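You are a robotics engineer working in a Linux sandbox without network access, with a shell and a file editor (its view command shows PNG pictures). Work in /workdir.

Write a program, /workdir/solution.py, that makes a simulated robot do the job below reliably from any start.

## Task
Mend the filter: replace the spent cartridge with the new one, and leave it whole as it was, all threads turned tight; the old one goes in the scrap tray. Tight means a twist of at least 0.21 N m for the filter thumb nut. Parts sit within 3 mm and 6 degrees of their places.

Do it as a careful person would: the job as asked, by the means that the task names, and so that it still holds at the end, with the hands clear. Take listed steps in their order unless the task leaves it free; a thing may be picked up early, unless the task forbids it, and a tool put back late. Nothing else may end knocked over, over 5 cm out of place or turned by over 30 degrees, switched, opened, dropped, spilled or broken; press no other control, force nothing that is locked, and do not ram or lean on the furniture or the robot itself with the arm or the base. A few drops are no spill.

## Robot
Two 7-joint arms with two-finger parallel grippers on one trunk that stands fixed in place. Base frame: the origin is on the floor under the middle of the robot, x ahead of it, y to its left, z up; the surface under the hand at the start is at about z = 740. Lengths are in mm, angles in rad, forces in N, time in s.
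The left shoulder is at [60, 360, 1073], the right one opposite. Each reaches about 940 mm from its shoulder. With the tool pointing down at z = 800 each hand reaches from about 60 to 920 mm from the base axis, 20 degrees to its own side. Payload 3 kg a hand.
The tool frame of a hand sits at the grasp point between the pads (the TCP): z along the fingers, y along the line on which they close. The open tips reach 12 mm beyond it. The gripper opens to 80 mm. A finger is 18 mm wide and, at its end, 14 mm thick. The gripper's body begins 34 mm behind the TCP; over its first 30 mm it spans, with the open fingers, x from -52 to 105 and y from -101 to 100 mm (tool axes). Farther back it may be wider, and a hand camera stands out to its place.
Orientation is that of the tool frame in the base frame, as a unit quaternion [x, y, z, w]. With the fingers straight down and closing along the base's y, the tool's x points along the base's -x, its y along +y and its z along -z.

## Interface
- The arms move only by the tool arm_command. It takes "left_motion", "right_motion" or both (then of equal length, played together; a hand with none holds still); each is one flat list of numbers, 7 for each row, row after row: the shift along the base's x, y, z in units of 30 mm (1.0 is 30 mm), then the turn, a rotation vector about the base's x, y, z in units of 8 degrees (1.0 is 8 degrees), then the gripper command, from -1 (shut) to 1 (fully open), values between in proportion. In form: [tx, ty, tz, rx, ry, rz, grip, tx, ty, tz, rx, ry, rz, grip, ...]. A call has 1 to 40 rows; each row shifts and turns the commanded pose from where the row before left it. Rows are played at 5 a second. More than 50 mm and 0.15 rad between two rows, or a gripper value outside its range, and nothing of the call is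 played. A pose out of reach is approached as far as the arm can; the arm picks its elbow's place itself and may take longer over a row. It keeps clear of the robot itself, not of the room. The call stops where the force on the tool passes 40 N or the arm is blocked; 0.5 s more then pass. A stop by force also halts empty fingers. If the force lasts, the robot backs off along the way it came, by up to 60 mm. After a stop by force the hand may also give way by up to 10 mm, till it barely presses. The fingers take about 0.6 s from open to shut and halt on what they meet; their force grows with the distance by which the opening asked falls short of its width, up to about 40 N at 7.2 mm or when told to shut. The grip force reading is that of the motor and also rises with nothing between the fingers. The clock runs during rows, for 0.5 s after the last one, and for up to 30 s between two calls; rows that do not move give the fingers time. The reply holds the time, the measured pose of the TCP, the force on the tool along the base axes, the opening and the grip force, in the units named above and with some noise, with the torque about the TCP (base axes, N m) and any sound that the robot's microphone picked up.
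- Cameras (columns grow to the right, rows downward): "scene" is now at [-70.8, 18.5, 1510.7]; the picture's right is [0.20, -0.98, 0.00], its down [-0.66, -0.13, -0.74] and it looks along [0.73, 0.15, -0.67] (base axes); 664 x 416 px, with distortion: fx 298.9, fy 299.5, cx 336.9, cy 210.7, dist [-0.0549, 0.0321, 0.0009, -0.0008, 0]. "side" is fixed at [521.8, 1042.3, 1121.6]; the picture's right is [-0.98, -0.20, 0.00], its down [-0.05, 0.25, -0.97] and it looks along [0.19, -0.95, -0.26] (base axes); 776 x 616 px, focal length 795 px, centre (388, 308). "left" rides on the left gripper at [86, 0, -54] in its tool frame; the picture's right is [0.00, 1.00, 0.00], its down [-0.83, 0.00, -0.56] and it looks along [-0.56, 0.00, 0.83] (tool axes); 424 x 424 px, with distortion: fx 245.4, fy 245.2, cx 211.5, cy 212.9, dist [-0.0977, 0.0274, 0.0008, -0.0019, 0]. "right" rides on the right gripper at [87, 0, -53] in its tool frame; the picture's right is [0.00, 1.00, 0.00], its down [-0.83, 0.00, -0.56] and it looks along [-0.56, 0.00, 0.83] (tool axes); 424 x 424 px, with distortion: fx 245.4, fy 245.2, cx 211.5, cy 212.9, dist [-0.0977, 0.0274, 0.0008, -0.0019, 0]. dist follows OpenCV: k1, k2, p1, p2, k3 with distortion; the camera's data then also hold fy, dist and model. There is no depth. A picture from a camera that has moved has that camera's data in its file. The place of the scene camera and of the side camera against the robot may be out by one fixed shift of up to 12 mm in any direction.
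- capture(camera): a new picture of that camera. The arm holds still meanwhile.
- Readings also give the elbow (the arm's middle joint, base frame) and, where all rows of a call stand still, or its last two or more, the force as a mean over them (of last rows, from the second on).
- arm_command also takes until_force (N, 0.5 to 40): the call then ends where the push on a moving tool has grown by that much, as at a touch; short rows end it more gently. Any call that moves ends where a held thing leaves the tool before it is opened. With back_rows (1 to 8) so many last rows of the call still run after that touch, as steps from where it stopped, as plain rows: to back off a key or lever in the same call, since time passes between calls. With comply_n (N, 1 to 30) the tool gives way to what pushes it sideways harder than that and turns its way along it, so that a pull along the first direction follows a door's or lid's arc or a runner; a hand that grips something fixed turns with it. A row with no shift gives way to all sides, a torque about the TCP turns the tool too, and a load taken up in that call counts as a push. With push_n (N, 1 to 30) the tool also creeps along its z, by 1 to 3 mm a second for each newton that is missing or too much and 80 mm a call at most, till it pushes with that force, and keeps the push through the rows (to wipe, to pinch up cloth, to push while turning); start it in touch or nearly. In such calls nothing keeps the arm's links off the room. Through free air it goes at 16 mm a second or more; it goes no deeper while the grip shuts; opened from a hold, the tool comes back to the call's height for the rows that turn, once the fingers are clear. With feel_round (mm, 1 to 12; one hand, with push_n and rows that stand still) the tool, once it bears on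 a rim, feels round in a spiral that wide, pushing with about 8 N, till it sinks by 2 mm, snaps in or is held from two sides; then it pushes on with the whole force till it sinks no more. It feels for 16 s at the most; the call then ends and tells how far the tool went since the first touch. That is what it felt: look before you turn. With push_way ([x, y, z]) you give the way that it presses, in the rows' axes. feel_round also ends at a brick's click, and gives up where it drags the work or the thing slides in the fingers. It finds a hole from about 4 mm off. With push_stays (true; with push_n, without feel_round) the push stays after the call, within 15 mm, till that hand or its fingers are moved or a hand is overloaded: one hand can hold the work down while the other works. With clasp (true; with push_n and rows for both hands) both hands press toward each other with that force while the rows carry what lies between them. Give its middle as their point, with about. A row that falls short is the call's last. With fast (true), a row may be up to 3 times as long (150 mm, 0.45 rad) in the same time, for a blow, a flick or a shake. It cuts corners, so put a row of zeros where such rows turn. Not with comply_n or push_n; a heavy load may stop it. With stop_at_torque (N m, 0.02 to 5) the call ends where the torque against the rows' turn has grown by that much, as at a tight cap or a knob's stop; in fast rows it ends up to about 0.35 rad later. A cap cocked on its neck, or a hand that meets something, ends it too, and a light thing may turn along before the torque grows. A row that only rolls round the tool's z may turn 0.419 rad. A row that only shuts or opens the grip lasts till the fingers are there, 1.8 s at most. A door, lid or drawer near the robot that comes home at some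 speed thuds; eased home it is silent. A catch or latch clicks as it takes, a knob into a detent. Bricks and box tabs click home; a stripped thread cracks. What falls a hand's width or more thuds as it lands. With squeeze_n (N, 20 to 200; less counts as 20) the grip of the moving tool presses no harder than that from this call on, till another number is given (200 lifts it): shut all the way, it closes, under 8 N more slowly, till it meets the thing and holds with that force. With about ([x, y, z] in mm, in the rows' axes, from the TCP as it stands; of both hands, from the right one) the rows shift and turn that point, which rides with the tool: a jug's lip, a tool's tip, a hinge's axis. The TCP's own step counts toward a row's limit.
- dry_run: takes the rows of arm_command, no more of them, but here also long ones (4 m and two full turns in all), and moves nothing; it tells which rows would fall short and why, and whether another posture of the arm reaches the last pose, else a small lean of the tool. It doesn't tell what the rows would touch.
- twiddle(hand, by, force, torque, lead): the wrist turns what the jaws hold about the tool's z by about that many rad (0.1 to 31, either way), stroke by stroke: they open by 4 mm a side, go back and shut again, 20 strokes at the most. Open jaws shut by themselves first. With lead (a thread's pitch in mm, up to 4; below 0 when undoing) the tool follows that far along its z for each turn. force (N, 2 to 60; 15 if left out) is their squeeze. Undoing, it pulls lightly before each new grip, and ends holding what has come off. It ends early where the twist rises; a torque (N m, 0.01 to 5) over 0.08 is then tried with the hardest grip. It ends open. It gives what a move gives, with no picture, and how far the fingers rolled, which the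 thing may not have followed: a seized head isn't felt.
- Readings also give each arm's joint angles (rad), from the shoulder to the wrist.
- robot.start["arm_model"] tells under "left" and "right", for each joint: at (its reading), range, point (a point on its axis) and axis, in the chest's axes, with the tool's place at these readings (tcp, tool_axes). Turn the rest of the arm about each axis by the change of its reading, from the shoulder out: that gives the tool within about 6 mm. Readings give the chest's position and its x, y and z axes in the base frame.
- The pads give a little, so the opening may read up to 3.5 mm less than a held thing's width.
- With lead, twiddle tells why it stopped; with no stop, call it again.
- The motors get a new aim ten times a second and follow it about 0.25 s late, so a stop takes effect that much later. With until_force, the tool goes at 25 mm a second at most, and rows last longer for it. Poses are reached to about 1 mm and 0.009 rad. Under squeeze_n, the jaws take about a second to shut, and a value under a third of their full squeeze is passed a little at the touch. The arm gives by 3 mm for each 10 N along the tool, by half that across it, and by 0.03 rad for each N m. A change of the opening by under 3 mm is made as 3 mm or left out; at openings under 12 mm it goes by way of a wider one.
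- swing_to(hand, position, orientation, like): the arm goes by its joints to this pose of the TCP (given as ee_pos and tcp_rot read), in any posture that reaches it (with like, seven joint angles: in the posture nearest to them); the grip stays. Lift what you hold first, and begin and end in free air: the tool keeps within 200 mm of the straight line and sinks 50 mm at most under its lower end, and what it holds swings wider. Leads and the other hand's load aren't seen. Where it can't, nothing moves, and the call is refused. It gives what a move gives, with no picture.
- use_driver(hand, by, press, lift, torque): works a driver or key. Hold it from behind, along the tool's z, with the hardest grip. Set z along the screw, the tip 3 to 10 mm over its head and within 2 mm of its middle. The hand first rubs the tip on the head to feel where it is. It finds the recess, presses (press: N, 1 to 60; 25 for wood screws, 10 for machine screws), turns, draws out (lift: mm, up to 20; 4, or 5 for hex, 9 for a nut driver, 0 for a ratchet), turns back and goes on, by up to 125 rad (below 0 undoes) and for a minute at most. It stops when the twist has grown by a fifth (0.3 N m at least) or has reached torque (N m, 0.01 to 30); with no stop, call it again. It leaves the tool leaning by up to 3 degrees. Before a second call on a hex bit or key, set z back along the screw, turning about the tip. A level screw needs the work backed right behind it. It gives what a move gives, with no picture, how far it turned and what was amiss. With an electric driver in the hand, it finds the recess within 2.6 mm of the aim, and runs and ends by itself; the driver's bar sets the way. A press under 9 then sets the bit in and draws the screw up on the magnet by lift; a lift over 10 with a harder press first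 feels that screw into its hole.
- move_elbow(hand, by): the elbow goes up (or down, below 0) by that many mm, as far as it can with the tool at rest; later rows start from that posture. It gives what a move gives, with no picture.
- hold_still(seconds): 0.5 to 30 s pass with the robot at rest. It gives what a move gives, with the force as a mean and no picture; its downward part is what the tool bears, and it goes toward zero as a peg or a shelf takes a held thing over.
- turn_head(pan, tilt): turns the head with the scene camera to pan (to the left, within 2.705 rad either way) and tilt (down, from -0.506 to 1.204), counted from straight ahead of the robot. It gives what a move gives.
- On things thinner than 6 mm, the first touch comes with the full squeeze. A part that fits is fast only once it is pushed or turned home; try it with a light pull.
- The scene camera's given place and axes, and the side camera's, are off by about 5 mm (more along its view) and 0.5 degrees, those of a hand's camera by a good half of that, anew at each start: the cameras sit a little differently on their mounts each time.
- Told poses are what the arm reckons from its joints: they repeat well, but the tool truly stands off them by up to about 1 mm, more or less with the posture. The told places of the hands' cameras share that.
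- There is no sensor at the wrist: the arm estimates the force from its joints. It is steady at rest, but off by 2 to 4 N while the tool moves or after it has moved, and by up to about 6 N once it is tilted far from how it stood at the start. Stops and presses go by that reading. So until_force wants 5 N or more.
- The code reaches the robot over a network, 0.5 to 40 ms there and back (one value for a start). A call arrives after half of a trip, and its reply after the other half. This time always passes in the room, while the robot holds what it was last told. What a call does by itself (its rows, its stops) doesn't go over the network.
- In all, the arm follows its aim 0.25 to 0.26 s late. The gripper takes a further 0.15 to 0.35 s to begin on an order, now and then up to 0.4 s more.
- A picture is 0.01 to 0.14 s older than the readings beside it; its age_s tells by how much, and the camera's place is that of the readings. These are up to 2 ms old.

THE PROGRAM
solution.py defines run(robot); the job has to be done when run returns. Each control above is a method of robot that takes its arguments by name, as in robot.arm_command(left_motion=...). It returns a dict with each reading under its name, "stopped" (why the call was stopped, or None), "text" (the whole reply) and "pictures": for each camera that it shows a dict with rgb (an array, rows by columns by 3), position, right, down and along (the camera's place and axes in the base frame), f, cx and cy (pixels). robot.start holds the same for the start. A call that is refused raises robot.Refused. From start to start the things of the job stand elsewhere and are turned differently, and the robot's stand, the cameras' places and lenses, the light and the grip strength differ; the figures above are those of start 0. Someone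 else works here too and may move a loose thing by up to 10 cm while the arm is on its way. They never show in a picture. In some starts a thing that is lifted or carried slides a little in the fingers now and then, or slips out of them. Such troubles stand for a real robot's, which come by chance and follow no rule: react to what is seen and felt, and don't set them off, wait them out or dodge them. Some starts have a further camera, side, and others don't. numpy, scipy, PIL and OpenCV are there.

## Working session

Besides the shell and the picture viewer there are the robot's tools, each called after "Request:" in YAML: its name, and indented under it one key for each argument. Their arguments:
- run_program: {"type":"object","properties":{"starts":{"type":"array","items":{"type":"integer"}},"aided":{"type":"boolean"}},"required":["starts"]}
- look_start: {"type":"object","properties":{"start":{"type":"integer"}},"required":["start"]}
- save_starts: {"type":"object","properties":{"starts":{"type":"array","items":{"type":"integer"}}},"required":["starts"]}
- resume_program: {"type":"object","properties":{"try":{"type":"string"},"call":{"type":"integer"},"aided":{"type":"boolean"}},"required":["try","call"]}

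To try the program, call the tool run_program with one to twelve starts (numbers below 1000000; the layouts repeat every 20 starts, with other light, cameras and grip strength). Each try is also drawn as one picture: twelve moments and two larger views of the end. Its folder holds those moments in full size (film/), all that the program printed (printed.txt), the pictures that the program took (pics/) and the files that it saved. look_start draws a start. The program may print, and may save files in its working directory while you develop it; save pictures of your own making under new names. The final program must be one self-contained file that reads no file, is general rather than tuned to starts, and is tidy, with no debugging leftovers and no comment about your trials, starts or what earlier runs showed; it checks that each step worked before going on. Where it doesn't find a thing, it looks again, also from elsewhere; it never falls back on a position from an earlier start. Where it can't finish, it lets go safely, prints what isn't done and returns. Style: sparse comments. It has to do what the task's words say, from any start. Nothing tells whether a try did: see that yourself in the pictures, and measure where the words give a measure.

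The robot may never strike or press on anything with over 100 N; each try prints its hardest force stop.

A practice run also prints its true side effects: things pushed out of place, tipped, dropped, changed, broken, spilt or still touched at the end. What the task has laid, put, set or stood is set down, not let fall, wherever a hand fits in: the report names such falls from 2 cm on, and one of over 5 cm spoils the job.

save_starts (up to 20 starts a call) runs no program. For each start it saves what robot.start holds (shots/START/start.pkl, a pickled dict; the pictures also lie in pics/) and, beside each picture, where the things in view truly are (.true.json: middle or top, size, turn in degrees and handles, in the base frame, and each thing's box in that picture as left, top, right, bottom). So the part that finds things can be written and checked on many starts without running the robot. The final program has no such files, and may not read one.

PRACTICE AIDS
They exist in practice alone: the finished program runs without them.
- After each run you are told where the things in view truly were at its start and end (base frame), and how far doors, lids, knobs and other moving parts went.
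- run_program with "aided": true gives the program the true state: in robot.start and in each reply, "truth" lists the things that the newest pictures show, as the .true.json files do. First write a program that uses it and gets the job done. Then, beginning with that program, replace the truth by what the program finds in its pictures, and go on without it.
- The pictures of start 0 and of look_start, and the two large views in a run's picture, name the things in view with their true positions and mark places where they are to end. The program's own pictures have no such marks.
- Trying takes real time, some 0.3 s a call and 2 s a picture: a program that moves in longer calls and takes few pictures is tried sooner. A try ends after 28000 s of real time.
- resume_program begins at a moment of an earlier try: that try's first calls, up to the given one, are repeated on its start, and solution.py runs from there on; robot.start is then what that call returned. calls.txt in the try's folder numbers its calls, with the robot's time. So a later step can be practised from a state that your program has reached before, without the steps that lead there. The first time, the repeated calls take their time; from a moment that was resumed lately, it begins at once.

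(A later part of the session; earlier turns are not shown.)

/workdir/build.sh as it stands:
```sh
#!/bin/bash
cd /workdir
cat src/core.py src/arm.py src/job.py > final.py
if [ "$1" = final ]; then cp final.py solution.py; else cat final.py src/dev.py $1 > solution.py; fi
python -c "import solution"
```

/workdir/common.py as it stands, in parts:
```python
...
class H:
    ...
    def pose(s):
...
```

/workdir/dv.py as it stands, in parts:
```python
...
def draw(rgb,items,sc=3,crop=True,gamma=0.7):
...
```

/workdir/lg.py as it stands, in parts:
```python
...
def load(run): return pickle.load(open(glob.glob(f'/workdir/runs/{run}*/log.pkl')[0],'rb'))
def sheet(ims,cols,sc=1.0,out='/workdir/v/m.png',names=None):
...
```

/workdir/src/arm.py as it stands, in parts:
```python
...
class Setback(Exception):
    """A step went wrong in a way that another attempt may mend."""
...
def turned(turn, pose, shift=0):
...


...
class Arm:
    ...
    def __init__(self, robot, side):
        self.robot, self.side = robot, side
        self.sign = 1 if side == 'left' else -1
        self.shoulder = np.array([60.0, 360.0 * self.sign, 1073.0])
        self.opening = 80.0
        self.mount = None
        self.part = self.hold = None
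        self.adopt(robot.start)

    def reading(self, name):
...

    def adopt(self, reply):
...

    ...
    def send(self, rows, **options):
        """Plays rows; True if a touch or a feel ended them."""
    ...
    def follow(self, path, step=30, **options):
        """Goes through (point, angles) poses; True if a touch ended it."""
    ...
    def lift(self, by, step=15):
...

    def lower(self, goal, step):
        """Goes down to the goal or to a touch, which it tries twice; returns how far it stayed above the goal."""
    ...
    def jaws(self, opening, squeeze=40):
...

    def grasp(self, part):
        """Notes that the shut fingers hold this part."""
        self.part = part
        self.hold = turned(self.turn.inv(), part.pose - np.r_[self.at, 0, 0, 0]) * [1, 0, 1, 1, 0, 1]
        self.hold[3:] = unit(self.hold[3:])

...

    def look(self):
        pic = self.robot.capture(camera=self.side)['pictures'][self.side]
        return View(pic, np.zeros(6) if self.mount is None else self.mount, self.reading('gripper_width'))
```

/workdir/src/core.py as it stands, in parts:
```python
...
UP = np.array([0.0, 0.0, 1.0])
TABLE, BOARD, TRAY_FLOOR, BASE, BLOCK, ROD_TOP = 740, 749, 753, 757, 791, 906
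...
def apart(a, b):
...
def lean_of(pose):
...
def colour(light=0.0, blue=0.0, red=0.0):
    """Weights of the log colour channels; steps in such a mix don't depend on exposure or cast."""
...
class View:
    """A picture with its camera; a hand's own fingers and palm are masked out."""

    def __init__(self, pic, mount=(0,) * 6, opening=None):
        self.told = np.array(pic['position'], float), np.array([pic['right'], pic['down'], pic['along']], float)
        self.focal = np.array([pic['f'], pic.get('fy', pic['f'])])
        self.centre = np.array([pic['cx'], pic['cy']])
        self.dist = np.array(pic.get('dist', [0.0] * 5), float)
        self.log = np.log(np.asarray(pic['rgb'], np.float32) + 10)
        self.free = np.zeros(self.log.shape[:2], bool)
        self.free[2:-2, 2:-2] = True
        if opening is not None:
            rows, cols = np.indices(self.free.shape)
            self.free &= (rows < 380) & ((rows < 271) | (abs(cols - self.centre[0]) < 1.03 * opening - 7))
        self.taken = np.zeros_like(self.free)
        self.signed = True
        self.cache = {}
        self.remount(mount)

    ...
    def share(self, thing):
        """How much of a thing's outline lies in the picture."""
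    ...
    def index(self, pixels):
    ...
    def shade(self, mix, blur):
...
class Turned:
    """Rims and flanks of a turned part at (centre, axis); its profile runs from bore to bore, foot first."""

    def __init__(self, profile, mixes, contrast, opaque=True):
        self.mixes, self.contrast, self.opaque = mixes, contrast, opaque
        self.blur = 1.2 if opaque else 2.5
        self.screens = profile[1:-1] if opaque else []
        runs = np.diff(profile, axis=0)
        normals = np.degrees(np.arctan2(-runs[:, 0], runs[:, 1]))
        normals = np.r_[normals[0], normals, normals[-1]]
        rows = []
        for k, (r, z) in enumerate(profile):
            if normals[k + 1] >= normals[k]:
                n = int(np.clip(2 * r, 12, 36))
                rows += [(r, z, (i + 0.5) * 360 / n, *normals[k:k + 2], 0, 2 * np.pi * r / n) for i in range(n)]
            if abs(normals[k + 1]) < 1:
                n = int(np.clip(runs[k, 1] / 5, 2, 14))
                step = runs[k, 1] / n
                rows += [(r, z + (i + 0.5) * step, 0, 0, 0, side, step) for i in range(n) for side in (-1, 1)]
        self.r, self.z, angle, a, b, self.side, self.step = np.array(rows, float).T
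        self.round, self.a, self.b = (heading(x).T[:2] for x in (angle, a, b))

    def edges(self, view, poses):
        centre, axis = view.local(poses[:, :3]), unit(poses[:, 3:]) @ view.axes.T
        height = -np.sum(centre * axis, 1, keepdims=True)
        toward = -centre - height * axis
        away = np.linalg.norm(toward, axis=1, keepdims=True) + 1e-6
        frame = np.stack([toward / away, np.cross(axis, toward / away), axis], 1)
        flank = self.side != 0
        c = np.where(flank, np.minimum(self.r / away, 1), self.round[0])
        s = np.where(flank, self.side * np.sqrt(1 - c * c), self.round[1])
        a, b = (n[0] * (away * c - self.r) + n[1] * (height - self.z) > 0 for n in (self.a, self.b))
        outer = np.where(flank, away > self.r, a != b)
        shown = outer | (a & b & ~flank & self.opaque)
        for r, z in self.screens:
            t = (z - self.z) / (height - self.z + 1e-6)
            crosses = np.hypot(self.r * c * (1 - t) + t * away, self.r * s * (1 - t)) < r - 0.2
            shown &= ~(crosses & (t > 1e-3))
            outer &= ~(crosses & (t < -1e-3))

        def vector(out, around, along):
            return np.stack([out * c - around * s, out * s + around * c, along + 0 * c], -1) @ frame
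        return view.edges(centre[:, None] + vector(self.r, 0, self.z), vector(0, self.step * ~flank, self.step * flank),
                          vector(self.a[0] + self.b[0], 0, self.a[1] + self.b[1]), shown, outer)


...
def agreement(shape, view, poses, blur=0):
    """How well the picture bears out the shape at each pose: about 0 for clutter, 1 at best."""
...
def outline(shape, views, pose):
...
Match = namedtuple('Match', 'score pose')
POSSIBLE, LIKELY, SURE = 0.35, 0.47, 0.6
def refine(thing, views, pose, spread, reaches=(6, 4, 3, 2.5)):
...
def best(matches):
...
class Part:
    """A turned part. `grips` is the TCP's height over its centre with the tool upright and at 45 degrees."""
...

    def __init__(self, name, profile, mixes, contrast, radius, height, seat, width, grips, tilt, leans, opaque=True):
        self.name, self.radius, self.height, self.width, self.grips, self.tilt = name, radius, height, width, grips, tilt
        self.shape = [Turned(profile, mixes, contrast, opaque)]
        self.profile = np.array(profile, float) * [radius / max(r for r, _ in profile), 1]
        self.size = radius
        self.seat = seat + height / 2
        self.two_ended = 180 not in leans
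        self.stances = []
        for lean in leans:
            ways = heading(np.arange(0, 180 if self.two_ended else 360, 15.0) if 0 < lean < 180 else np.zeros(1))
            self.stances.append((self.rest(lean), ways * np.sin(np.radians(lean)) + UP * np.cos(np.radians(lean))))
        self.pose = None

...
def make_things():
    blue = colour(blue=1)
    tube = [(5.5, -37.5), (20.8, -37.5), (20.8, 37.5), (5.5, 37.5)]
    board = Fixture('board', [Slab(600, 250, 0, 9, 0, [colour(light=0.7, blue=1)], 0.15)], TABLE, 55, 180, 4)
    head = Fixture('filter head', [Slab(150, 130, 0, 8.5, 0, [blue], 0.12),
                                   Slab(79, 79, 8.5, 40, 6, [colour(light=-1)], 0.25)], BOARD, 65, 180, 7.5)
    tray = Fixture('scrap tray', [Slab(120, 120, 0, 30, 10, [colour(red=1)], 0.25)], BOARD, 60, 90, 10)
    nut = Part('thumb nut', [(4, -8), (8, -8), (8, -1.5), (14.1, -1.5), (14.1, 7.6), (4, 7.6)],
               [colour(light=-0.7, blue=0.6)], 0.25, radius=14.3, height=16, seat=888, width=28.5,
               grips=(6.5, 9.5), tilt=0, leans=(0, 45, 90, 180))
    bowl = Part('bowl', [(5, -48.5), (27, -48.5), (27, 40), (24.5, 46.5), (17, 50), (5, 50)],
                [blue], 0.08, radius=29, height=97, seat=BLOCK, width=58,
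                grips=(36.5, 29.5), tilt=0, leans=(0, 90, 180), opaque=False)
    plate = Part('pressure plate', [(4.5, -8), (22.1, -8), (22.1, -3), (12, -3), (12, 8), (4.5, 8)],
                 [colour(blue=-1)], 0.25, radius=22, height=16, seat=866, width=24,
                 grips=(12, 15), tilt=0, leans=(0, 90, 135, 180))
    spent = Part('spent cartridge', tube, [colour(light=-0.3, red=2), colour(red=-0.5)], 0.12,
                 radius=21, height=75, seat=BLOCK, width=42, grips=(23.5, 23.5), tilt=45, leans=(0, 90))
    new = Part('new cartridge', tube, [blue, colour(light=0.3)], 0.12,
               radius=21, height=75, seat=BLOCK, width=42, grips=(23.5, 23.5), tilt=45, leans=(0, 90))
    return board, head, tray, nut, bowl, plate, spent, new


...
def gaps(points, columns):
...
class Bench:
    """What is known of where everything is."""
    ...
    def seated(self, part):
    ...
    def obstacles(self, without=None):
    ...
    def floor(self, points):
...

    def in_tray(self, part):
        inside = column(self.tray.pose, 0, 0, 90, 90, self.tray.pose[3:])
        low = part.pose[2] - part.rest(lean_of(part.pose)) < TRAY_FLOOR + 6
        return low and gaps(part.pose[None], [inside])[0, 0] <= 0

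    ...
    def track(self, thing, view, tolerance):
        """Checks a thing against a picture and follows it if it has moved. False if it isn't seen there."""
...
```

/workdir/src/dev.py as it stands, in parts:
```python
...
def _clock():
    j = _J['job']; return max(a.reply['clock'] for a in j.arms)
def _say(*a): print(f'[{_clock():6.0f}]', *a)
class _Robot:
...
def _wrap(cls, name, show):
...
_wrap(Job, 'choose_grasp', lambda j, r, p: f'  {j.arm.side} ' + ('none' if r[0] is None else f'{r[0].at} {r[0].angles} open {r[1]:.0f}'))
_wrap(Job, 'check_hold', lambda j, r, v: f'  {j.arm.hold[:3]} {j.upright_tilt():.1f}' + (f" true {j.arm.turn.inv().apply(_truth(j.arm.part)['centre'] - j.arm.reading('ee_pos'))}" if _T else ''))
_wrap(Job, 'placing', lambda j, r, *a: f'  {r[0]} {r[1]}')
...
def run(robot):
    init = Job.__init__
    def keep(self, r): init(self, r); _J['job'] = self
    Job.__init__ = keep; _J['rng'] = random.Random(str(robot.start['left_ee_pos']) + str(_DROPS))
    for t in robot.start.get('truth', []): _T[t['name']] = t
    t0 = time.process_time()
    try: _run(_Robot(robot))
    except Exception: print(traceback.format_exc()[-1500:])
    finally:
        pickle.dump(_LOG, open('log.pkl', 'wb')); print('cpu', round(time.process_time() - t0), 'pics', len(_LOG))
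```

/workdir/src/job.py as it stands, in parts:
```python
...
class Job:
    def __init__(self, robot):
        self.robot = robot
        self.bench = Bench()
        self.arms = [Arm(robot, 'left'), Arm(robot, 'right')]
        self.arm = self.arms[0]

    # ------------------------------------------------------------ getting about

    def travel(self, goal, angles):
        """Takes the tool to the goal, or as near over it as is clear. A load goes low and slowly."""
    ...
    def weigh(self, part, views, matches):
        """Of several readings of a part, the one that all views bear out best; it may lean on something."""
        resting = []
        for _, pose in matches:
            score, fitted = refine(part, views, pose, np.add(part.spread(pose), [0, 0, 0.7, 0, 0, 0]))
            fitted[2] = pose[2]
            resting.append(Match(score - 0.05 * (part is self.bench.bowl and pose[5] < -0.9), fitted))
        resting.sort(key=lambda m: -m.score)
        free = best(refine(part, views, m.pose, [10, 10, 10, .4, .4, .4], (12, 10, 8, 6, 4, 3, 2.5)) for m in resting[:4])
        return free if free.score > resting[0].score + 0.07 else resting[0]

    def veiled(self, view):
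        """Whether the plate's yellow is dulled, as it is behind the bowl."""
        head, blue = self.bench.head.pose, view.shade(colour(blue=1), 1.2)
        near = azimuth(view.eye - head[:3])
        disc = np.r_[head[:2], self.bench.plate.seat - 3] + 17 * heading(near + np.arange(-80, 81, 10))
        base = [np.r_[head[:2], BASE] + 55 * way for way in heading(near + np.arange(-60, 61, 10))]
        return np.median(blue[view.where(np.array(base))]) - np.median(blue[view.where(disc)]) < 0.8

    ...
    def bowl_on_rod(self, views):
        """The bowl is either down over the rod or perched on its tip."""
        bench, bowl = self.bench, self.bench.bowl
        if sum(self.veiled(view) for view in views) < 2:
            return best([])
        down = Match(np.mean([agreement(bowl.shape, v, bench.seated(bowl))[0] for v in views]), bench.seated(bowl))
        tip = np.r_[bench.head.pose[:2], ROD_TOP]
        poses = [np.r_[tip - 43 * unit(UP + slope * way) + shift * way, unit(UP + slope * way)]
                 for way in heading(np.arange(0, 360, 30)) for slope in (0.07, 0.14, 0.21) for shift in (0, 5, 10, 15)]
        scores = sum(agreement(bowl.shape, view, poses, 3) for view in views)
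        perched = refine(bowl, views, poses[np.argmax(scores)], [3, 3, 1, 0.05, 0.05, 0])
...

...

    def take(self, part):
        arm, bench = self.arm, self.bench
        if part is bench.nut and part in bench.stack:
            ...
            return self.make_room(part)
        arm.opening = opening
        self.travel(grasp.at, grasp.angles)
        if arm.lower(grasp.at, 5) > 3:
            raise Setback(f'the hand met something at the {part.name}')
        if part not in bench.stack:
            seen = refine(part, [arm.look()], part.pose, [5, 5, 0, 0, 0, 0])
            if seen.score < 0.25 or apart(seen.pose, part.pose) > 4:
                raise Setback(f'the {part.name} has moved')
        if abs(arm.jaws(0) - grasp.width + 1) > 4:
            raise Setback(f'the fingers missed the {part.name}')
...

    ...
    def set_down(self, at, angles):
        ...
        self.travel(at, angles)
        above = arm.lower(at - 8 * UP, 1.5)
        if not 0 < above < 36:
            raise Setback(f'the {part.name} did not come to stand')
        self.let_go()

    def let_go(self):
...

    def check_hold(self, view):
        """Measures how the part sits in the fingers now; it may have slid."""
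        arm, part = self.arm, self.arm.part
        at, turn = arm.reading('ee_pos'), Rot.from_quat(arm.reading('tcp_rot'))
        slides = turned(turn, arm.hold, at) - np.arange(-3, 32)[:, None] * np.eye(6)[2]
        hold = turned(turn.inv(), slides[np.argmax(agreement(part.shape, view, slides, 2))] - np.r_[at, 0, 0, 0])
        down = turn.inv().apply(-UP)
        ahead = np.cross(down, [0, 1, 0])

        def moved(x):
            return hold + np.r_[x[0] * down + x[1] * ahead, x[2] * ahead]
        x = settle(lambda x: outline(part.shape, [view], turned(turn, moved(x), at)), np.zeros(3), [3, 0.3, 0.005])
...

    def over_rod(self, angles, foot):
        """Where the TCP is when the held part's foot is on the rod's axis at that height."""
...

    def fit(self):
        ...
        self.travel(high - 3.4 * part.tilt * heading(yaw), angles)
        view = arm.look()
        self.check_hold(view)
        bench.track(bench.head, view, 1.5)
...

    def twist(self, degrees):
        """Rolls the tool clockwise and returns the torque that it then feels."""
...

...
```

```bash
cd /workdir && python - <<'E'
s=open('src/core.py').read()
s=s.replace('''        shown = outer | (a & b & ~flank & self.opaque)
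''','''        shown = (outer | (a & b & ~flank & self.opaque)) & (self.r * view.focal[0] > 3.2 * np.hypot(away, height))
''')
s=s.replace('''    def __init__(self, profile, mixes, contrast, opaque=True):
        self.mixes, self.contrast, self.opaque = mixes, contrast, opaque
        self.blur = 1.2 if opaque else 2.5
''','''    def __init__(self, profile, mixes, contrast, opaque=True, blur=1.2):
        self.profile, self.mixes, self.contrast, self.opaque, self.blur = profile, mixes, contrast, opaque, blur
''')
s=s.replace('''    def __init__(self, name, profile, mixes, contrast, radius, height, seat, width, grips, tilt, leans, opaque=True):
        self.name, self.radius, self.height, self.width, self.grips, self.tilt = name, radius, height, width, grips, tilt
        self.shape = [Turned(profile, mixes, contrast, opaque)]
        self.profile = np.array(profile, float) * [radius / max(r for r, _ in profile), 1]
        self.size = radius
''','''    def __init__(self, name, shape, radius, height, seat, width, grips, tilt, leans):
        self.name, self.shape, self.size, self.radius, self.height = name, shape, radius, radius, height
        self.width, self.grips, self.tilt = width, grips, tilt
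        self.profile = np.array(shape[0].profile, float)
        self.profile[:, 0] *= radius / self.profile[:, 0].max()
''')
old=s[s.index("    nut = Part('thumb nut'"):s.index("    return board, head, tray, nut")]
new='''    knob = Turned([(4, -8), (8, -8), (8, -1.5), (14.1, -1.5), (14.1, 7.6), (4, 7.6)], [colour(light=-0.7, blue=0.6)], 0.25)
    glass = Turned([(5, -48.5), (27.2, -48.5), (27.2, 44), (24.5, 48.5), (5, 48.5)], [blue], 0.08, False, 2.5)
    hole = Turned([(0, 47.9), (5, 47.9), (5, 48.1), (0, 48.1)], [colour(blue=-1)], 0.05, False)
    disc = Turned([(4.5, -8), (22.1, -8), (22.1, -3), (12, -3), (12, 8), (4.5, 8)], [colour(blue=-1)], 0.25)
    brown = Turned(tube, [colour(light=-0.3, red=2), colour(red=-0.5)], 0.12)
    white = Turned(tube, [blue, colour(light=0.3)], 0.12)
    nut = Part('thumb nut', [knob], radius=14.3, height=16, seat=888, width=28.5,
               grips=(6.5, 9.5), tilt=0, leans=(0, 45, 90, 180))
    bowl = Part('bowl', [glass, hole, hole], radius=29, height=97, seat=BLOCK, width=58,
                grips=(36.5, 29.5), tilt=0, leans=(0, 90, 180))
    plate = Part('pressure plate', [disc], radius=22, height=16, seat=866, width=24,
                 grips=(12, 15), tilt=0, leans=(0, 90, 135, 180))
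    spent, new = (Part(name, [shape], radius=21, height=75, seat=BLOCK, width=42, grips=(23.5, 23.5), tilt=45, leans=(0, 90))
                  for name, shape in (('spent cartridge', brown), ('new cartridge', white)))
'''
s=s.replace(old,new)
s=s.replace('''    def __init__(self, pic, mount=(0,) * 6, opening=None):''','''    def __init__(self, pic, mount=(0,) * 6, opening=None, signed=True):''')
s=s.replace("        self.signed = True\n","        self.signed = signed\n")
s=s.replace('''    """A picture with its camera; a hand's own fingers and palm are masked out."""
''','''    """A picture with its camera; a hand's own fingers and palm are masked out.

    In a signed view an outline has to differ from its surroundings the way that its colour says.
    """
''')
open('src/core.py','w').write(s)

s=open('src/arm.py').read()
old=s[s.index("    def look(self):"):]
new='''    def look(self, close=False):
        """A picture; what is close lies in the hand's shade, where its colour can't be trusted."""
        pic = self.robot.capture(camera=self.side)['pictures'][self.side]
        return View(pic, np.zeros(6) if self.mount is None else self.mount, self.reading('gripper_width'), not close)
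'''
s=s.replace(old,new)
open('src/arm.py','w').write(s)

s=open('src/job.py').read()
s=s.replace('''        self.arm = self.arms[0]

''','''        self.arm = self.arms[0]
        self.doubted = np.zeros(6)

''')
s=s.replace('''        down = Match(np.mean([agreement(bowl.shape, v, bench.seated(bowl))[0] for v in views]), bench.seated(bowl))
''','''        down = Match(np.mean([agreement(bowl.shape, v, bench.seated(bowl))[0] for v in views]), bench.seated(bowl))
''')
s=s.replace('''            resting.append(Match(score - 0.05 * (part is self.bench.bowl and pose[5] < -0.9), fitted))
''','''            resting.append(Match(score, fitted))
''')
old=s[s.index("        arm.opening = opening\n        self.travel(grasp.at, grasp.angles)"):s.index("        if abs(arm.jaws(0) - grasp.width + 1) > 4:")]
new='''        arm.opening = opening
        self.travel(grasp.at + max(part.height - 30, 45) * UP, grasp.angles)
        self.confirm(part)
        if arm.lower(grasp.at, 5) > 3:
            raise Setback(f'the hand met something at the {part.name}')
        self.confirm(part)
'''
s=s.replace(old,new)
s=s.replace('''    def take(self, part):
''','''    def confirm(self, part):
        """Checks that a loose part is still there, unless a fresh search has already refuted that doubt."""
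        if part in self.bench.stack or apart(part.pose, self.doubted) < 3:
            return
        view = self.arm.look(close=True)
        seen = refine(part, [view], part.pose, [5, 5, 0, 0, 0, 0])
        if view.share(part) > 0.7 and (seen.score < LIKELY or apart(seen.pose, part.pose) > 4):
            self.doubted = part.pose.copy()
            raise Setback(f'the {part.name} has moved')

    def take(self, part):
''')
old=s[s.index("    def check_hold(self, view):"):s.index("    def over_rod(self")]
new='''    def check_hold(self, view):
        """Measures how far the part has slid down in the fingers."""
        arm, part = self.arm, self.arm.part
        at, turn = arm.reading('ee_pos'), Rot.from_quat(arm.reading('tcp_rot'))
        slides = np.arange(-3, 32, 0.5)
        scores = agreement(part.shape, view, turned(turn, arm.hold, at) - slides[:, None] * np.eye(6)[2])
        slide = slides[np.argmax(scores)]
        if slide > 2 and scores.max() > max(POSSIBLE, scores[slides <= 2].max() + 0.02):
            arm.hold[:3] -= slide * turn.inv().apply(UP)

'''
s=s.replace(old,new)
old=s[s.index("        view = arm.look()\n        self.check_hold(view)"):s.index("    def twist(self")]
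new='''        self.check_hold(arm.look(close=True))
        bench.track(bench.head, arm.look(), 1.5)
        self.travel(self.over_rod(angles, ROD_TOP + 20), angles)
        if part.tilt:
            self.check_hold(arm.look(close=True))
        arm.follow([(self.over_rod(angles, ROD_TOP + 8), angles)], 10)
        for attempt in range(4):
            if not arm.lower(np.r_[arm.at[:2], self.over_rod(angles, seat - 14)[2]], 2.5):
                raise Setback(f'the {part.name} did not come to rest on the filter')
            if self.foot() > seat + 3:
                self.check_hold(arm.look(close=True))
            if self.foot() < seat + 4 or attempt == 3:
                break
            arm.send([[0] * 6] * 3, push_n=10, feel_round=5, push_way=[0, 0, -1])
            arm.adopt(arm.reply)
            arm.lift(1)
        if self.foot() > (seat + 9 if part is bench.bowl else ROD_TOP - 6):
            raise Setback(f'the {part.name} did not go onto the rod')
        bench.stack.append(part)
        self.let_go()

    def foot(self):
        arm = self.arm
        return turned(arm.turn, arm.hold, arm.at)[2] - arm.part.height / 2

'''
s=s.replace(old,new)
open('src/job.py','w').write(s)
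E
cat > t18.py <<'E'
from dv import *
from core import *
from scipy.spatial.transform import Rotation as Rot
b=Bench(); P={p.name:p for p in b.parts}
for run in ('011_start1','010_start1'):
    L=load(run); n={}
    for i,l in enumerate(L):
        if not l['tag'].startswith(('fit','take')): continue
        name=l['tag'].split(':')[1].split(' put_on')[0].split(' take_off')[0]; k=(l['tag'],); n[k]=n.get(k,0)+1
        if n[k]>3: continue
        part=P[name]; v=View(l['pic'],l['mount'],l['w'],False)
        if l['hold'] is None:
            p=l['poses'][name]; m=refine(part,[v],p,[5,5,0,0,0,0]); print(l['tag'][:12],round(m.score,2),(m.pose-p)[:2]); continue
        R=Rot.from_quat(l['q']); p=np.r_[R.apply(l['hold'][:3])+l['p'],R.apply(l['hold'][3:])]
        t=l['all'][{'bowl':'filter bowl'}.get(name,name)]
        sl=np.arange(-6,32,2); print(l['tag'][:12],'true slide %.1f'%(p[2]-t['centre'][2]),(100*agreement(part.shape,v,p-sl[:,None]*np.eye(6)[2])).astype(int))
E
python t18.py
```

```text
take:new car 0.84 [-0.62  0.26]
fit:new cart true slide 0.0 [25 40 28 58 40 44 36 43 36 31 26 27 26 30 29 26 31 26 25]
fit:new cart true slide -0.0 [32 46 38 54 43 41 33 41 29 40 39 29 35 36 31 34 28 34 38]
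fit:new cart true slide 0.1 [26 30 32 57 38 46 33 33 37 34 34 35 36 36 36 40 40 34 35]
take:pressur 0.73 [ 0.47 -0.4 ]
fit:pressure true slide 0.2 [42 24 52 46 30 19 25 29 18 17  7  5  5  0  0 -3 -2  0 -6]
take:bowl pu 0.49 [-1.71  0.16]
fit:bowl put true slide 0.1 [28 31 32 45 38 38 45 37 40 36 36 37 36 39 34 39 40 40 40]
take:bowl pu 0.51 [-2.04 -0.09]
fit:bowl put true slide -0.3 [25 31 37 39 41 44 44 36 42 39 39 37 39 38 39 38 40 41 40]
take:bowl pu 0.47 [-2.93  0.09]
fit:bowl put true slide -0.6 [25 28 30 44 33 34 44 36 38 41 40 41 37 38 37 38 41 42 37]
take:new car 0.85 [-0.59 -0.36]
fit:new cart true slide 0.4 [17 32 17 49 33 22 29 31 28 26 21 20 19 25 23 23 24 21 24]
fit:new cart true slide -0.2 [ 9 21 14 36 19 25 14 14 12 14 13 11 14 13  9 16 11 10 11]
take:new car 0.86 [0.35 0.7 ]
fit:new cart true slide 1.0 [12 21 10 44 23 18 20 25 20 12 10  9 12 17 14 18 16 12 20]
take:new car 0.89 [0.4 0.5]
```

```bash
cd /workdir && python - <<'E'
s=open('src/job.py').read()
s=s.replace("(seen.score < LIKELY or apart(seen.pose, part.pose) > 4)","(seen.score < 0.4 or apart(seen.pose, part.pose) > 4)")
old=s[s.index("    def check_hold(self, view):"):s.index("    def over_rod(self")]
new='''    def check_hold(self):
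        """Measures how far the part has slid down in the fingers."""
        arm, part = self.arm, self.arm.part
        turn = Rot.from_quat(arm.reading('tcp_rot'))
        slides = np.arange(-2, part.height / 2 + 12 + turn.apply(arm.hold[:3])[2] + part.tilt / 9, 0.5)
        if len(slides) < 12:
            return
        poses = turned(turn, arm.hold, arm.reading('ee_pos')) - slides[:, None] * np.eye(6)[2]
        scores = agreement(part.shape[:1], arm.look(close=True), poses)
        if scores.max() > max(POSSIBLE, scores[slides <= 2].max() + 0.06):
            arm.slid += slides[scores.argmax()]
            arm.hold[:3] -= slides[scores.argmax()] * turn.inv().apply(UP)

'''
s=s.replace(old,new)
s=s.replace("self.check_hold(arm.look(close=True))","self.check_hold()")
s=s.replace("self.over_rod(angles, seat - 14)[2]]","self.over_rod(angles, seat - 12 - arm.slid)[2]]")
s=s.replace('''        above = arm.lower(at - 8 * UP, 1.5)
        if not 0 < above < 36:
''','''        if not 0 < arm.lower(at - (8 + arm.slid) * UP, 1.5) < 36 + arm.slid:
''')
open('src/job.py','w').write(s)
s=open('src/arm.py').read()
s=s.replace('''        self.part = self.hold = None
        self.adopt(robot.start)''','''        self.part = self.hold = None
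        self.slid = 0.0
        self.adopt(robot.start)''')
s=s.replace('''        self.part = part
        self.hold = turned''','''        self.part, self.slid = part, 0.0
        self.hold = turned''')
open('src/arm.py','w').write(s)
s=open('src/dev.py').read()
s=s.replace("_wrap(Job, 'check_hold', lambda j, r, v:","_wrap(Job, 'check_hold', lambda j, r:")
open('src/dev.py','w').write(s)
E
./build.sh
```

```text
(no output)
```

Request:
run_program:
  starts: [1,5]
  aided: true

```text
start 1: the program ran to its end; ended at 742 s after 273 calls; force stops 0; side effects: none; picture: runs/012_start1/film.png
truly, at the start (base frame, mm): filter head middle [663.0, 43.0, 828.0], turned -88.0 degrees; new cartridge middle [543.0, -105.0, 786.0], turned -67.0 degrees; pressure plate middle [663.0, 43.0, 874.0], turned -88.0 degrees; filter bowl middle [663.0, 43.0, 840.0], turned -88.0 degrees; filter thumb nut middle [663.0, 43.0, 896.0], turned -88.0 degrees; spent cartridge middle [663.0, 43.0, 828.0], turned -88.0 degrees; scrap top [614.0, 239.0, 753.0], turned -91.0 degrees; scrap tray middle [614.0, 239.0, 764.0], turned -91.0 degrees
truly, at the end (base frame, mm): filter head middle [663.0, 43.0, 828.0], turned -88.0 degrees; new cartridge middle [664.0, 43.0, 828.0], turned -53.0 degrees; pressure plate middle [664.0, 43.0, 874.0], turned -83.0 degrees; filter bowl middle [664.0, 43.0, 840.0], turned -88.0 degrees; filter thumb nut middle [663.0, 43.0, 896.0], turned -77.0 degrees; spent cartridge middle [613.0, 238.0, 790.0], turned -58.0 degrees; scrap top [614.0, 239.0, 753.0], turned -91.0 degrees
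on_rod   0.57 rise 3
[   404] height_on_rod   0.65 rise 0
[   404] examine_rod #36 True new cartridge [664.6  44.1 828.5] lean 0 az 0 err [0.6 1.1 0.5] true tilt 0 head [664.6  44.1]
[   414] weigh   0.78 lean 0
[   414] examine #39 True pressure plate [416.8 260.7 748. ] lean 0 az 0 err [-0.2  1.7  0. ] true tilt 0
[   414] choose_grasp   left [416.8 260.7 760. ] [0. 0.] open 50
[   425] check_hold   [ 0.1 -0.  12.2] -0.0 true [ 0.7 -0.7 12.1]
[   432] lower   above 26.7 z 900.9 F [-1.4  1.5 -1.6]
[   432] check_hold   [ 0.1 -0.  12.2] -0.0 true [ 0.8  0.1 11.9]
[   432]   stop: arm_command stopped in row 3 (left hand): it sank and bears again, or is held from two sides; the commanded pose is now the measured one [664.3, 44.1, 886.2] [-0.6, 1.9, 1.2] []
[   440] lower   above 11.9 z 886.1 F [-0.3  1.3 -0.7]
[   450] height_on_rod   0.63 rise 0
[   450] height_on_rod   0.64 rise 0
[   450] examine_rod #47 True pressure plate [664.3  43.7 874. ] lean 0 az 0 err [0.3 0.7 0. ] true tilt 0 head [664.3  43.7]
[   459] weigh   0.75 lean 0
[   459] examine #50 True bowl [474.8 108.6 788.5] lean 0 az 0 err [ 1.8  0.6 -0.5] true tilt 0
[   459] choose_grasp   left [474.8 108.6 825. ] [0. 0.] open 80
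[   469] check_hold   [-0.2  0.  36.5] -0.1 true [ 1.5 -0.5 37. ]
[   485] lower   above 12.4 z 876.4 F [ 0.2  2.3 -0.4]
[   496] height_on_rod   0.10 rise 0
[   496] examine_rod #57 True bowl [664.2  43.5 839.5] lean 0 az 0 err [ 0.2  0.5 -0.5] true tilt 0 head [664.2  43.5]
[   506] weigh   0.68 lean 0
[   506] examine #60 True thumb nut [379.  -23.7 748. ] lean 0 az 0 err [1.  0.3 0. ] true tilt 0
[   506] choose_grasp   left [379.  -23.7 754.5] [0. 0.] open 54
[   521] check_hold   [0.  0.  5.9] 0.1 true [ 0.8 -0.9  5.6]
[   528] lower   above 11.3 z 909.2 F [ 0.4  1.3 -0.6]
[   538] height_on_rod   0.72 rise 8
[   538] height_on_rod   0.74 rise 8
[   538] examine_rod #67 True thumb nut [664.4  43.7 904. ] lean 0 az 0 err [0.4 0.7 0. ] true tilt 0 head [664.4  43.7]
[   671]   stop: twiddle the twist at the wrist rose to the torque asked for [664.2, 43.3, 904.2] [0.4, 2.0, -0.2] []
[   716] height_on_rod   0.70 rise 0
[   716] height_on_rod   0.73 rise 0
[   716] examine_rod #70 True thumb nut [663.9  43.2 896. ] lean 0 az 0 err [0.9 0.2 0. ] true tilt 0 head [663.9  43.2]
[   736] tighten [-0.16, -0.15, -0.27, -0.06, -0.32, -0.34, -0.13, -0.16, 0.17, 0.32, 0.17, 0.09]
The filter has its new cartridge and is tight; the spent one is in the scrap tray.
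cpu 23 pics 70

start 5: the program ran to its end; ended at 752 s after 381 calls; force stops 0; side effects: none; picture: runs/012_start5/film.png
truly, at the start (base frame, mm): filter head middle [727.0, 63.0, 828.0], turned -74.0 degrees; new cartridge middle [632.0, -71.0, 786.0], turned -85.0 degrees; pressure plate middle [727.0, 63.0, 874.0], turned -74.0 degrees; filter bowl middle [727.0, 63.0, 840.0], turned -74.0 degrees; filter thumb nut middle [727.0, 63.0, 896.0], turned -74.0 degrees; spent cartridge middle [727.0, 63.0, 828.0], turned -74.0 degrees; scrap top [675.0, 261.0, 753.0], turned -86.0 degrees; scrap tray middle [675.0, 261.0, 764.0], turned -86.0 degrees; filter parts board middle [730.0, 65.0, 744.0], turned -86.0 degrees
truly, at the end (base frame, mm): filter head middle [727.0, 63.0, 828.0], turned -74.0 degrees; new cartridge middle [728.0, 62.0, 828.0], turned -70.0 degrees; pressure plate middle [727.0, 63.0, 874.0], turned -75.0 degrees; filter bowl middle [554.0, -49.0, 789.0], turned -72.0 degrees; filter thumb nut middle [514.0, 217.0, 748.0], turned -15.0 degrees; spent cartridge middle [695.0, 281.0, 790.0], turned -60.0 degrees; scrap top [675.0, 261.0, 753.0], turned -86.0 degrees
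e bowl [556.8 -49.3 786.6] lean 6 az 177 err [ 5.8 -0.3 -2.4] true tilt 0
[   535] choose_grasp   left [553.3 -49.1 822.9] [0. 0.] open 80
[   542] placing   [561.8 -50.2 825.6] [ 0.  -5.4]
[   550] lower   above 8.7 z 826.3 F [0.  1.3 1.4]
[   562] weigh   0.65 lean 10
[   562] examine #68 True bowl [556.  -48.4 788.8] lean 10 az -173 err [ 7.   0.6 -0.2] true tilt 0
[   562] choose_grasp   left [549.7 -49.2 824.8] [0. 0.] open 80
[   569] placing   [561.9 -50.2 825.3] [ 0.  -9.7]
[   577] lower   above 10.9 z 828.2 F [-0.5  0.1  1.7]
[   589] weigh   0.68 lean 4
[   589] examine #71 True bowl [546.8 -51.  785.4] lean 4 az -180 err [ 5.8 -0.  -3.6] true tilt 0
[   589] choose_grasp   left [544.3 -51.1 821.8] [0. 0.] open 80
Setback: the bowl has moved
[   606] weigh   0.68 lean 4
[   606] examine #76 True bowl [545.4 -51.4 786.5] lean 4 az 174 err [ 4.4 -0.4 -2.5] true tilt 0
[   606] choose_grasp   left [542.6 -51.1 822.9] [0. 0.] open 80
[   612] placing   [561.3 -50.2 825. ] [ 0.  -4.4]
[   620] lower   above 7.7 z 824.7 F [-0.2  1.6  0.7]
[   633] weigh   0.67 lean 5
[   633] examine #79 True bowl [562.5 -50.  785.6] lean 5 az 177 err [ 6.5 -0.  -3.4] true tilt 0
[   633] choose_grasp   left [559.4 -49.9 822. ] [0. 0.] open 80
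Setback: the bowl has moved
[   650] weigh   0.66 lean 5
[   650] examine #84 True bowl [561.4 -50.2 786.9] lean 5 az -175 err [ 5.4 -0.2 -2.1] true tilt 0
[   650] choose_grasp   left [558.2 -50.4 823.2] [0. 0.] open 80
[   656] placing   [561.8 -50.2 824.5] [ 0.  -5.1]
[   664] lower   above 7.9 z 824.4 F [0.4 1.3 1. ]
[   679] weigh   0.67 lean 4
[   679] examine #87 True bowl [561.4 -49.7 785.8] lean 4 az 179 err [ 5.4  0.3 -3.2] true tilt 0
[   679] choose_grasp   left [558.6 -49.6 822.2] [0. 0.] open 80
[   686] placing   [561.8 -50.2 824.9] [ 0.  -4.4]
[   695] lower   above 7.5 z 824.4 F [-0.8  0.7  1.9]
[   709] weigh   0.67 lean 4
[   709] examine #90 True bowl [559.4 -49.2 786.5] lean 4 az -175 err [ 5.4  0.8 -2.5] true tilt 0
[   709] choose_grasp   left [556.5 -49.5 822.8] [0. 0.] open 80
Setback: the bowl has moved
[   726] weigh   0.70 lean 4
[   726] examine #95 True bowl [559.6 -49.9 785.2] lean 4 az -177 err [ 5.6  0.1 -3.8] true tilt 0
[   726] choose_grasp   left [556.8 -50.1 821.6] [0. 0.] open 80
[   733] placing   [561.7 -50.2 824.5] [ 0.  -4.3]
[   742] lower   above 6.3 z 822.8 F [-0.1  1.7  1.9]
Stopped, because it does not stay in place. Not done: fit the bowl; screw the thumb nut tight
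cpu 74 pics 95
```

```bash
cd /workdir && cut -c1-150 runs/012_start5/printed.txt | sed -n 1,62p | grep -v height_on; cat > t19.py <<'E'
from dv import *
from core import *
b=Bench(); ims=[]
L=load('012_start5')
for i in (66,67):
    l=L[i]; v=View(l['pic'],l['mount'],l['w']); t=l['all']['filter bowl']
    p=np.r_[t['centre'],UP]; print(l['tag'],t['centre'],[agreement([s],v,p) for s in b.bowl.shape[:2]],refine(b.bowl,[v],p,[10,10,0,0,0,0]))
    ims.append(draw(l['pic']['rgb'],outline(b.bowl.shape,[v],p),sc=1.5,crop=False))
    s=v.shade(colour(blue=1),0.8); s=np.clip((s-np.median(s))*400+100,0,255)
    ims.append(draw(np.dstack([s]*3),outline(b.bowl.shape,[v],p),sc=1.5,crop=False,gamma=1))
sheet(ims,2,1)
E
python t19.py
```

```text
[    27] calibrate left [ 0.   0.2 -5.4] [0.25, 0.14, -0.01] filter head [727.   63.2 749. ] lean 90 az 106 err [ -0.    0.2 -79. ] true tilt 0
[    35] examine_rod #11 True thumb nut [727.9  63.5 896. ] lean 0 az 0 err [0.9 0.5 0. ] true tilt 0 head [727.9  63.5]
[   166]   stop: twiddle it has come off its thread and is still held [727.0, 63.0, 915.9] [-0.4, 0.8, -0.1] []
[   227] placing   [512.1 216.8 754.5] [0.  0.4]
[   237] lower   above 8.2 z 754.7 F [-1.1  1.2  1.3]
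[   249] examine_rod #14 True bowl [727.5  62.9 839.5] lean 0 az 0 err [ 0.5 -0.1 -0.5] true tilt 0 head [727.5  62.9]
[   249] choose_grasp   left [727.5  62.9 876. ] [0. 0.] open 80
[   255] placing   [523.8  52.3 824.9] [0.  0.1]
[   266] lower   above 8.3 z 825.2 F [-0.4  0.8  1.1]
[   278] examine_rod #17 True pressure plate [727.1  63.2 874. ] lean 0 az 0 err [0.1 0.2 0. ] true tilt 0 head [727.1  63.2]
[   278] choose_grasp   left [727.1  63.2 886. ] [0. 0.] open 50
[   283] placing   [ 475.2 -101.7  760.2] [0.  0.1]
[   295] lower   above 8.1 z 760.3 F [1.1 0.7 0.7]
[   308] examine_rod #20 True spent cartridge [727.7  62.6 828.5] lean 0 az 0 err [ 0.7 -0.4  0.5] true tilt 0 head [727.7  62.6]
[   308] choose_grasp   left [727.7  62.6 856.4] [-15.  45.] open 68
[   314] placing   [679.4 255.6 818.5] [ 0.  45.2]
[   330] lower   above 8.4 z 818.9 F [-0.8  1.  -1.1]
[   346] weigh   0.39 lean 0
[   348] weigh   0.57 lean 0
[   348] examine #26 True spent cartridge [694.9 282.3 790.5] lean 0 az 0 err [-0.1  1.3  0.5] true tilt 0
[   359] weigh   0.79 lean 0
[   359] examine #29 True new cartridge [631.9 -71.1 786.5] lean 0 az 0 err [-0.1 -0.1  0.5] true tilt 0
[   359] choose_grasp   left [631.9 -71.1 810. ] [-30.  45.] open 68
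[   371] check_hold   [16.3  0.  16.6] 44.9 true [15.7 -0.  17. ]
[   374] check_hold   [16.3  0.  16.6] 44.9 true [15.6  0.1 16.3]
[   379] lower   above 127.3 z 967.0 F [-0.7  0.2 -1. ]
[   379] check_hold   [16.3  0.  16.6] 44.9 true [16.   0.4 16.5]
[   397] lower   above 12.2 z 851.9 F [-0.8  0.2 -2.1]
[   409] examine_rod #38 True new cartridge [727.4  63.1 828.5] lean 0 az 0 err [-0.6  1.1  0.5] true tilt 0 head [727.4  63.1]
[   420] weigh   0.78 lean 0
[   420] examine #41 True pressure plate [ 475.4 -102.1  748. ] lean 0 az 0 err [-0.6 -0.1  0. ] true tilt 0
[   420] choose_grasp   left [ 475.4 -102.1  760. ] [0. 0.] open 50
[   432] check_hold   [-0.1  0.  12.1] 0.1 true [-0.6  0.1 11.7]
[   437] lower   above 50.2 z 924.3 F [-1.3  0.4  0.4]
[   437] check_hold   [-0.1  0.  12.1] 0.1 true [-1.2  0.2 12.3]
[   437]   stop: arm_command stopped in row 3 (left hand): it sank and bears again, or is held from two sides; the commanded pose is now the measured 
[   447] lower   above 12.2 z 886.3 F [-0.3  2.1  0.7]
[   458] examine_rod #49 True pressure plate [727.3  62.9 874. ] lean 0 az 0 err [ 0.3 -0.1  0. ] true tilt 0 head [727.3  62.9]
[   467] weigh   0.76 lean 6
[   467] examine #52 True bowl [530.3  52.8 783.9] lean 6 az -176 err [ 6.3  0.8 -5.1] true tilt 0
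[   467] choose_grasp   left [526.3  52.5 820.2] [0. 0.] open 80
Setback: the bowl has moved
[   485] weigh   0.76 lean 6
[   485] examine #57 True bowl [530.2  51.8 785.2] lean 6 az 178 err [ 6.2 -0.2 -3.8] true tilt 0
[   485] choose_grasp   left [526.2  52.  821.5] [0. 0.] open 80
[   494] placing   [561.6 -50.2 824.6] [ 0.  -6.3]
[   503] lower   above 6.2 z 822.8 F [0.7 0.4 0.9]
[   516] weigh   0.66 lean 5
[   516] examine #60 True bowl [556.1 -48.5 787.7] lean 5 az -170 err [ 5.1  0.5 -1.3] true tilt 0
[   516] choose_grasp   left [552.7 -49.1 824. ] [0. 0.] open 80
Setback: the bowl has moved
examine:bowl locate:bowl [549.0, -49.0, 789.0] [array([0.54]), array([0.77])] Match(score=np.float64(0.6007460235741786), pose=array([547.24, -50.03, 789.  ,   0.  ,   0.  ,   1.  ]))
examine:bowl locate:bowl [549.0, -49.0, 789.0] [array([0.53]), array([0.7])] Match(score=np.float64(0.5548237364737287), pose=array([550.64, -49.02, 789.  ,   0.  ,   0.  ,   1.  ]))
```

View /workdir/v/m.png

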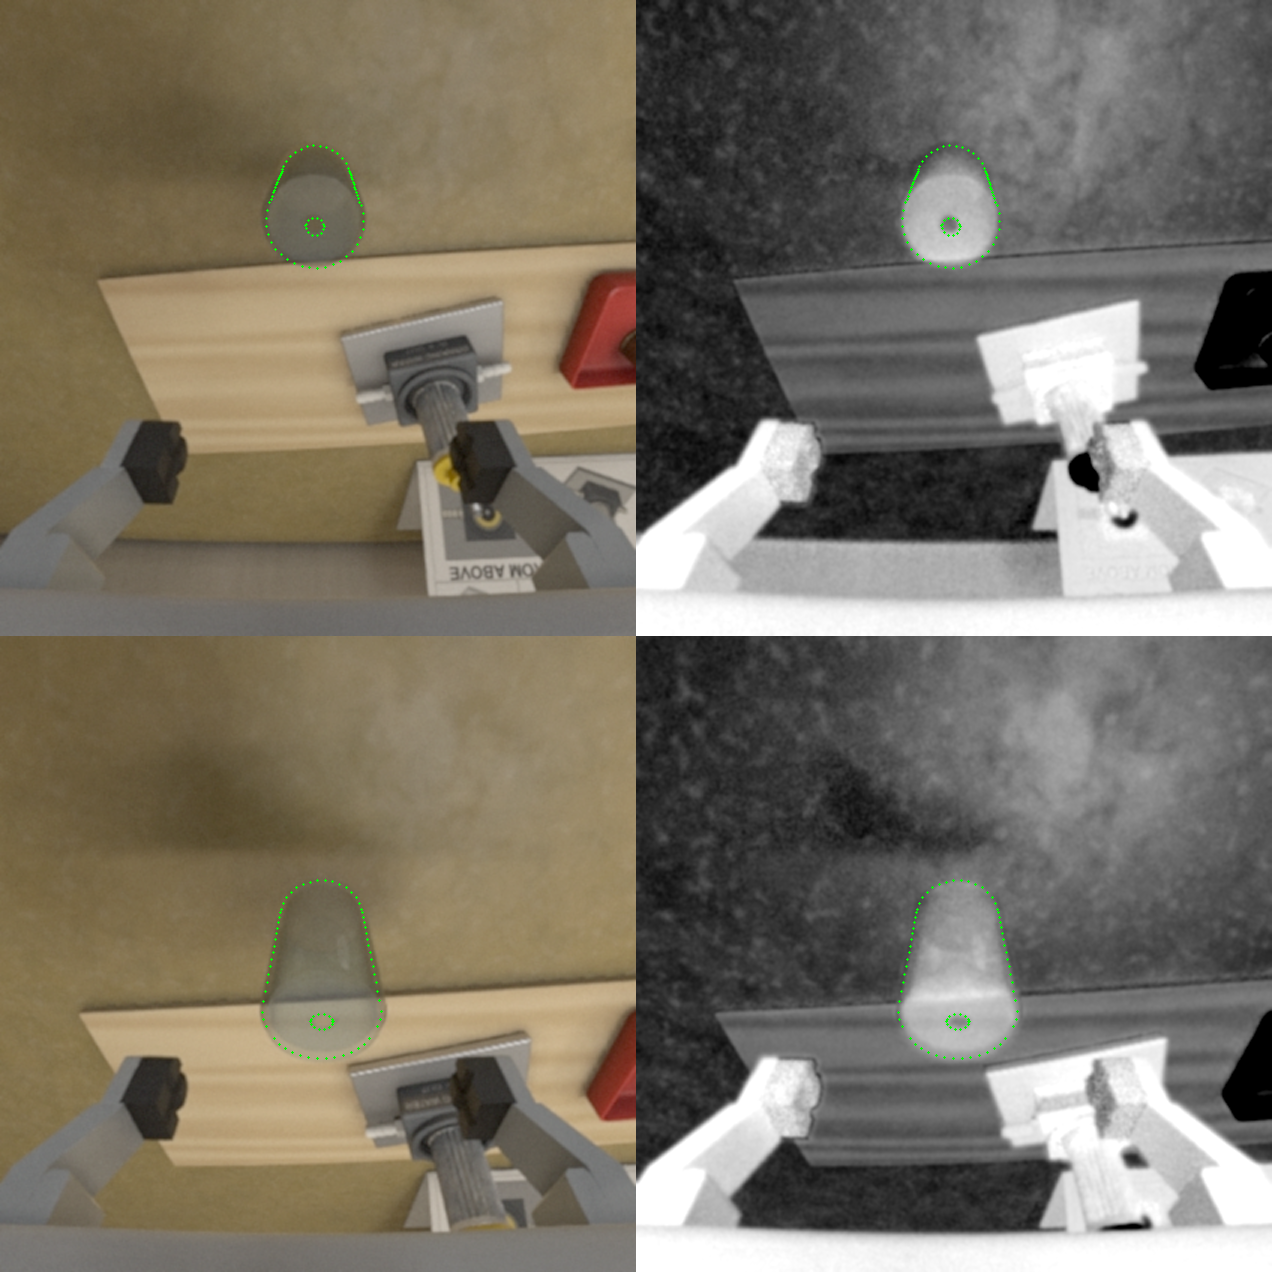

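```bash
cd /workdir && python - <<'E'
s=open('src/core.py').read()
s=s.replace('''    def in_tray(self, part):''','''    def propped(self, part, pose):
        """Whether a part could stay in this odd pose: something has to hold it up, and it can't sink in."""
        points, columns = part.points(pose), self.obstacles(part)
        lowest = self.floor(points).min()
        near = columns[np.any(gaps(points, columns) < 4, 0), -1]
        return near.max() > lowest > 0 and points[:, 2].min() > lowest - 3

    def in_tray(self, part):''')
open('src/core.py','w').write(s)
s=open('src/job.py').read()
old=s[s.index("        free = best(refine(part, views, m.pose, [10, 10, 10, .4"):s.index("    def veiled(self, view):")]
new='''        plain, odd = resting[0], []
        for _, pose in resting[:4]:
            score, pose = refine(part, views, pose, [10, 10, 10, .4, .4, .4], (12, 10, 8, 6, 4, 3, 2.5))
            differs = abs(lean_of(pose) - lean_of(plain.pose)) > 7 or abs(pose[2] - plain.pose[2]) > 5
            if differs and self.bench.propped(part, pose):
                odd.append(Match(score - 0.07, pose))
        return best([plain, *odd])

'''
s=s.replace(old,new)
open('src/job.py','w').write(s)
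s=open('src/dev.py').read()
s=s.replace("print('cpu', round(time.process_time() - t0), 'pics', len(_LOG))","print('cpu', round(time.process_time() - t0), 'pics', len(_LOG))\n        sys.stdout.flush()")
s=s.replace("def _say(*a): print(f'[{_clock():6.0f}]', *a)","""_OUT = open('dev.txt', 'a') if __name__ != 'solution' or True else None
def _say(*a): print(f'[{_clock():6.0f}]', *a, file=_OUT, flush=True)
_print = print
def print(*a, **k):
    if 'file' not in k: _print(*a, file=_OUT, flush=True)
    _print(*a, **k)""")
s=s.replace("_OUT = open('dev.txt', 'a') if __name__ != 'solution' or True else None\n","_OUT = None\n")
s=s.replace("    init = Job.__init__\n","    global _OUT; _OUT = open('dev.txt', 'w')\n    init = Job.__init__\n")
open('src/dev.py','w').write(s)
E
./build.sh
```

```text
(no output)
```

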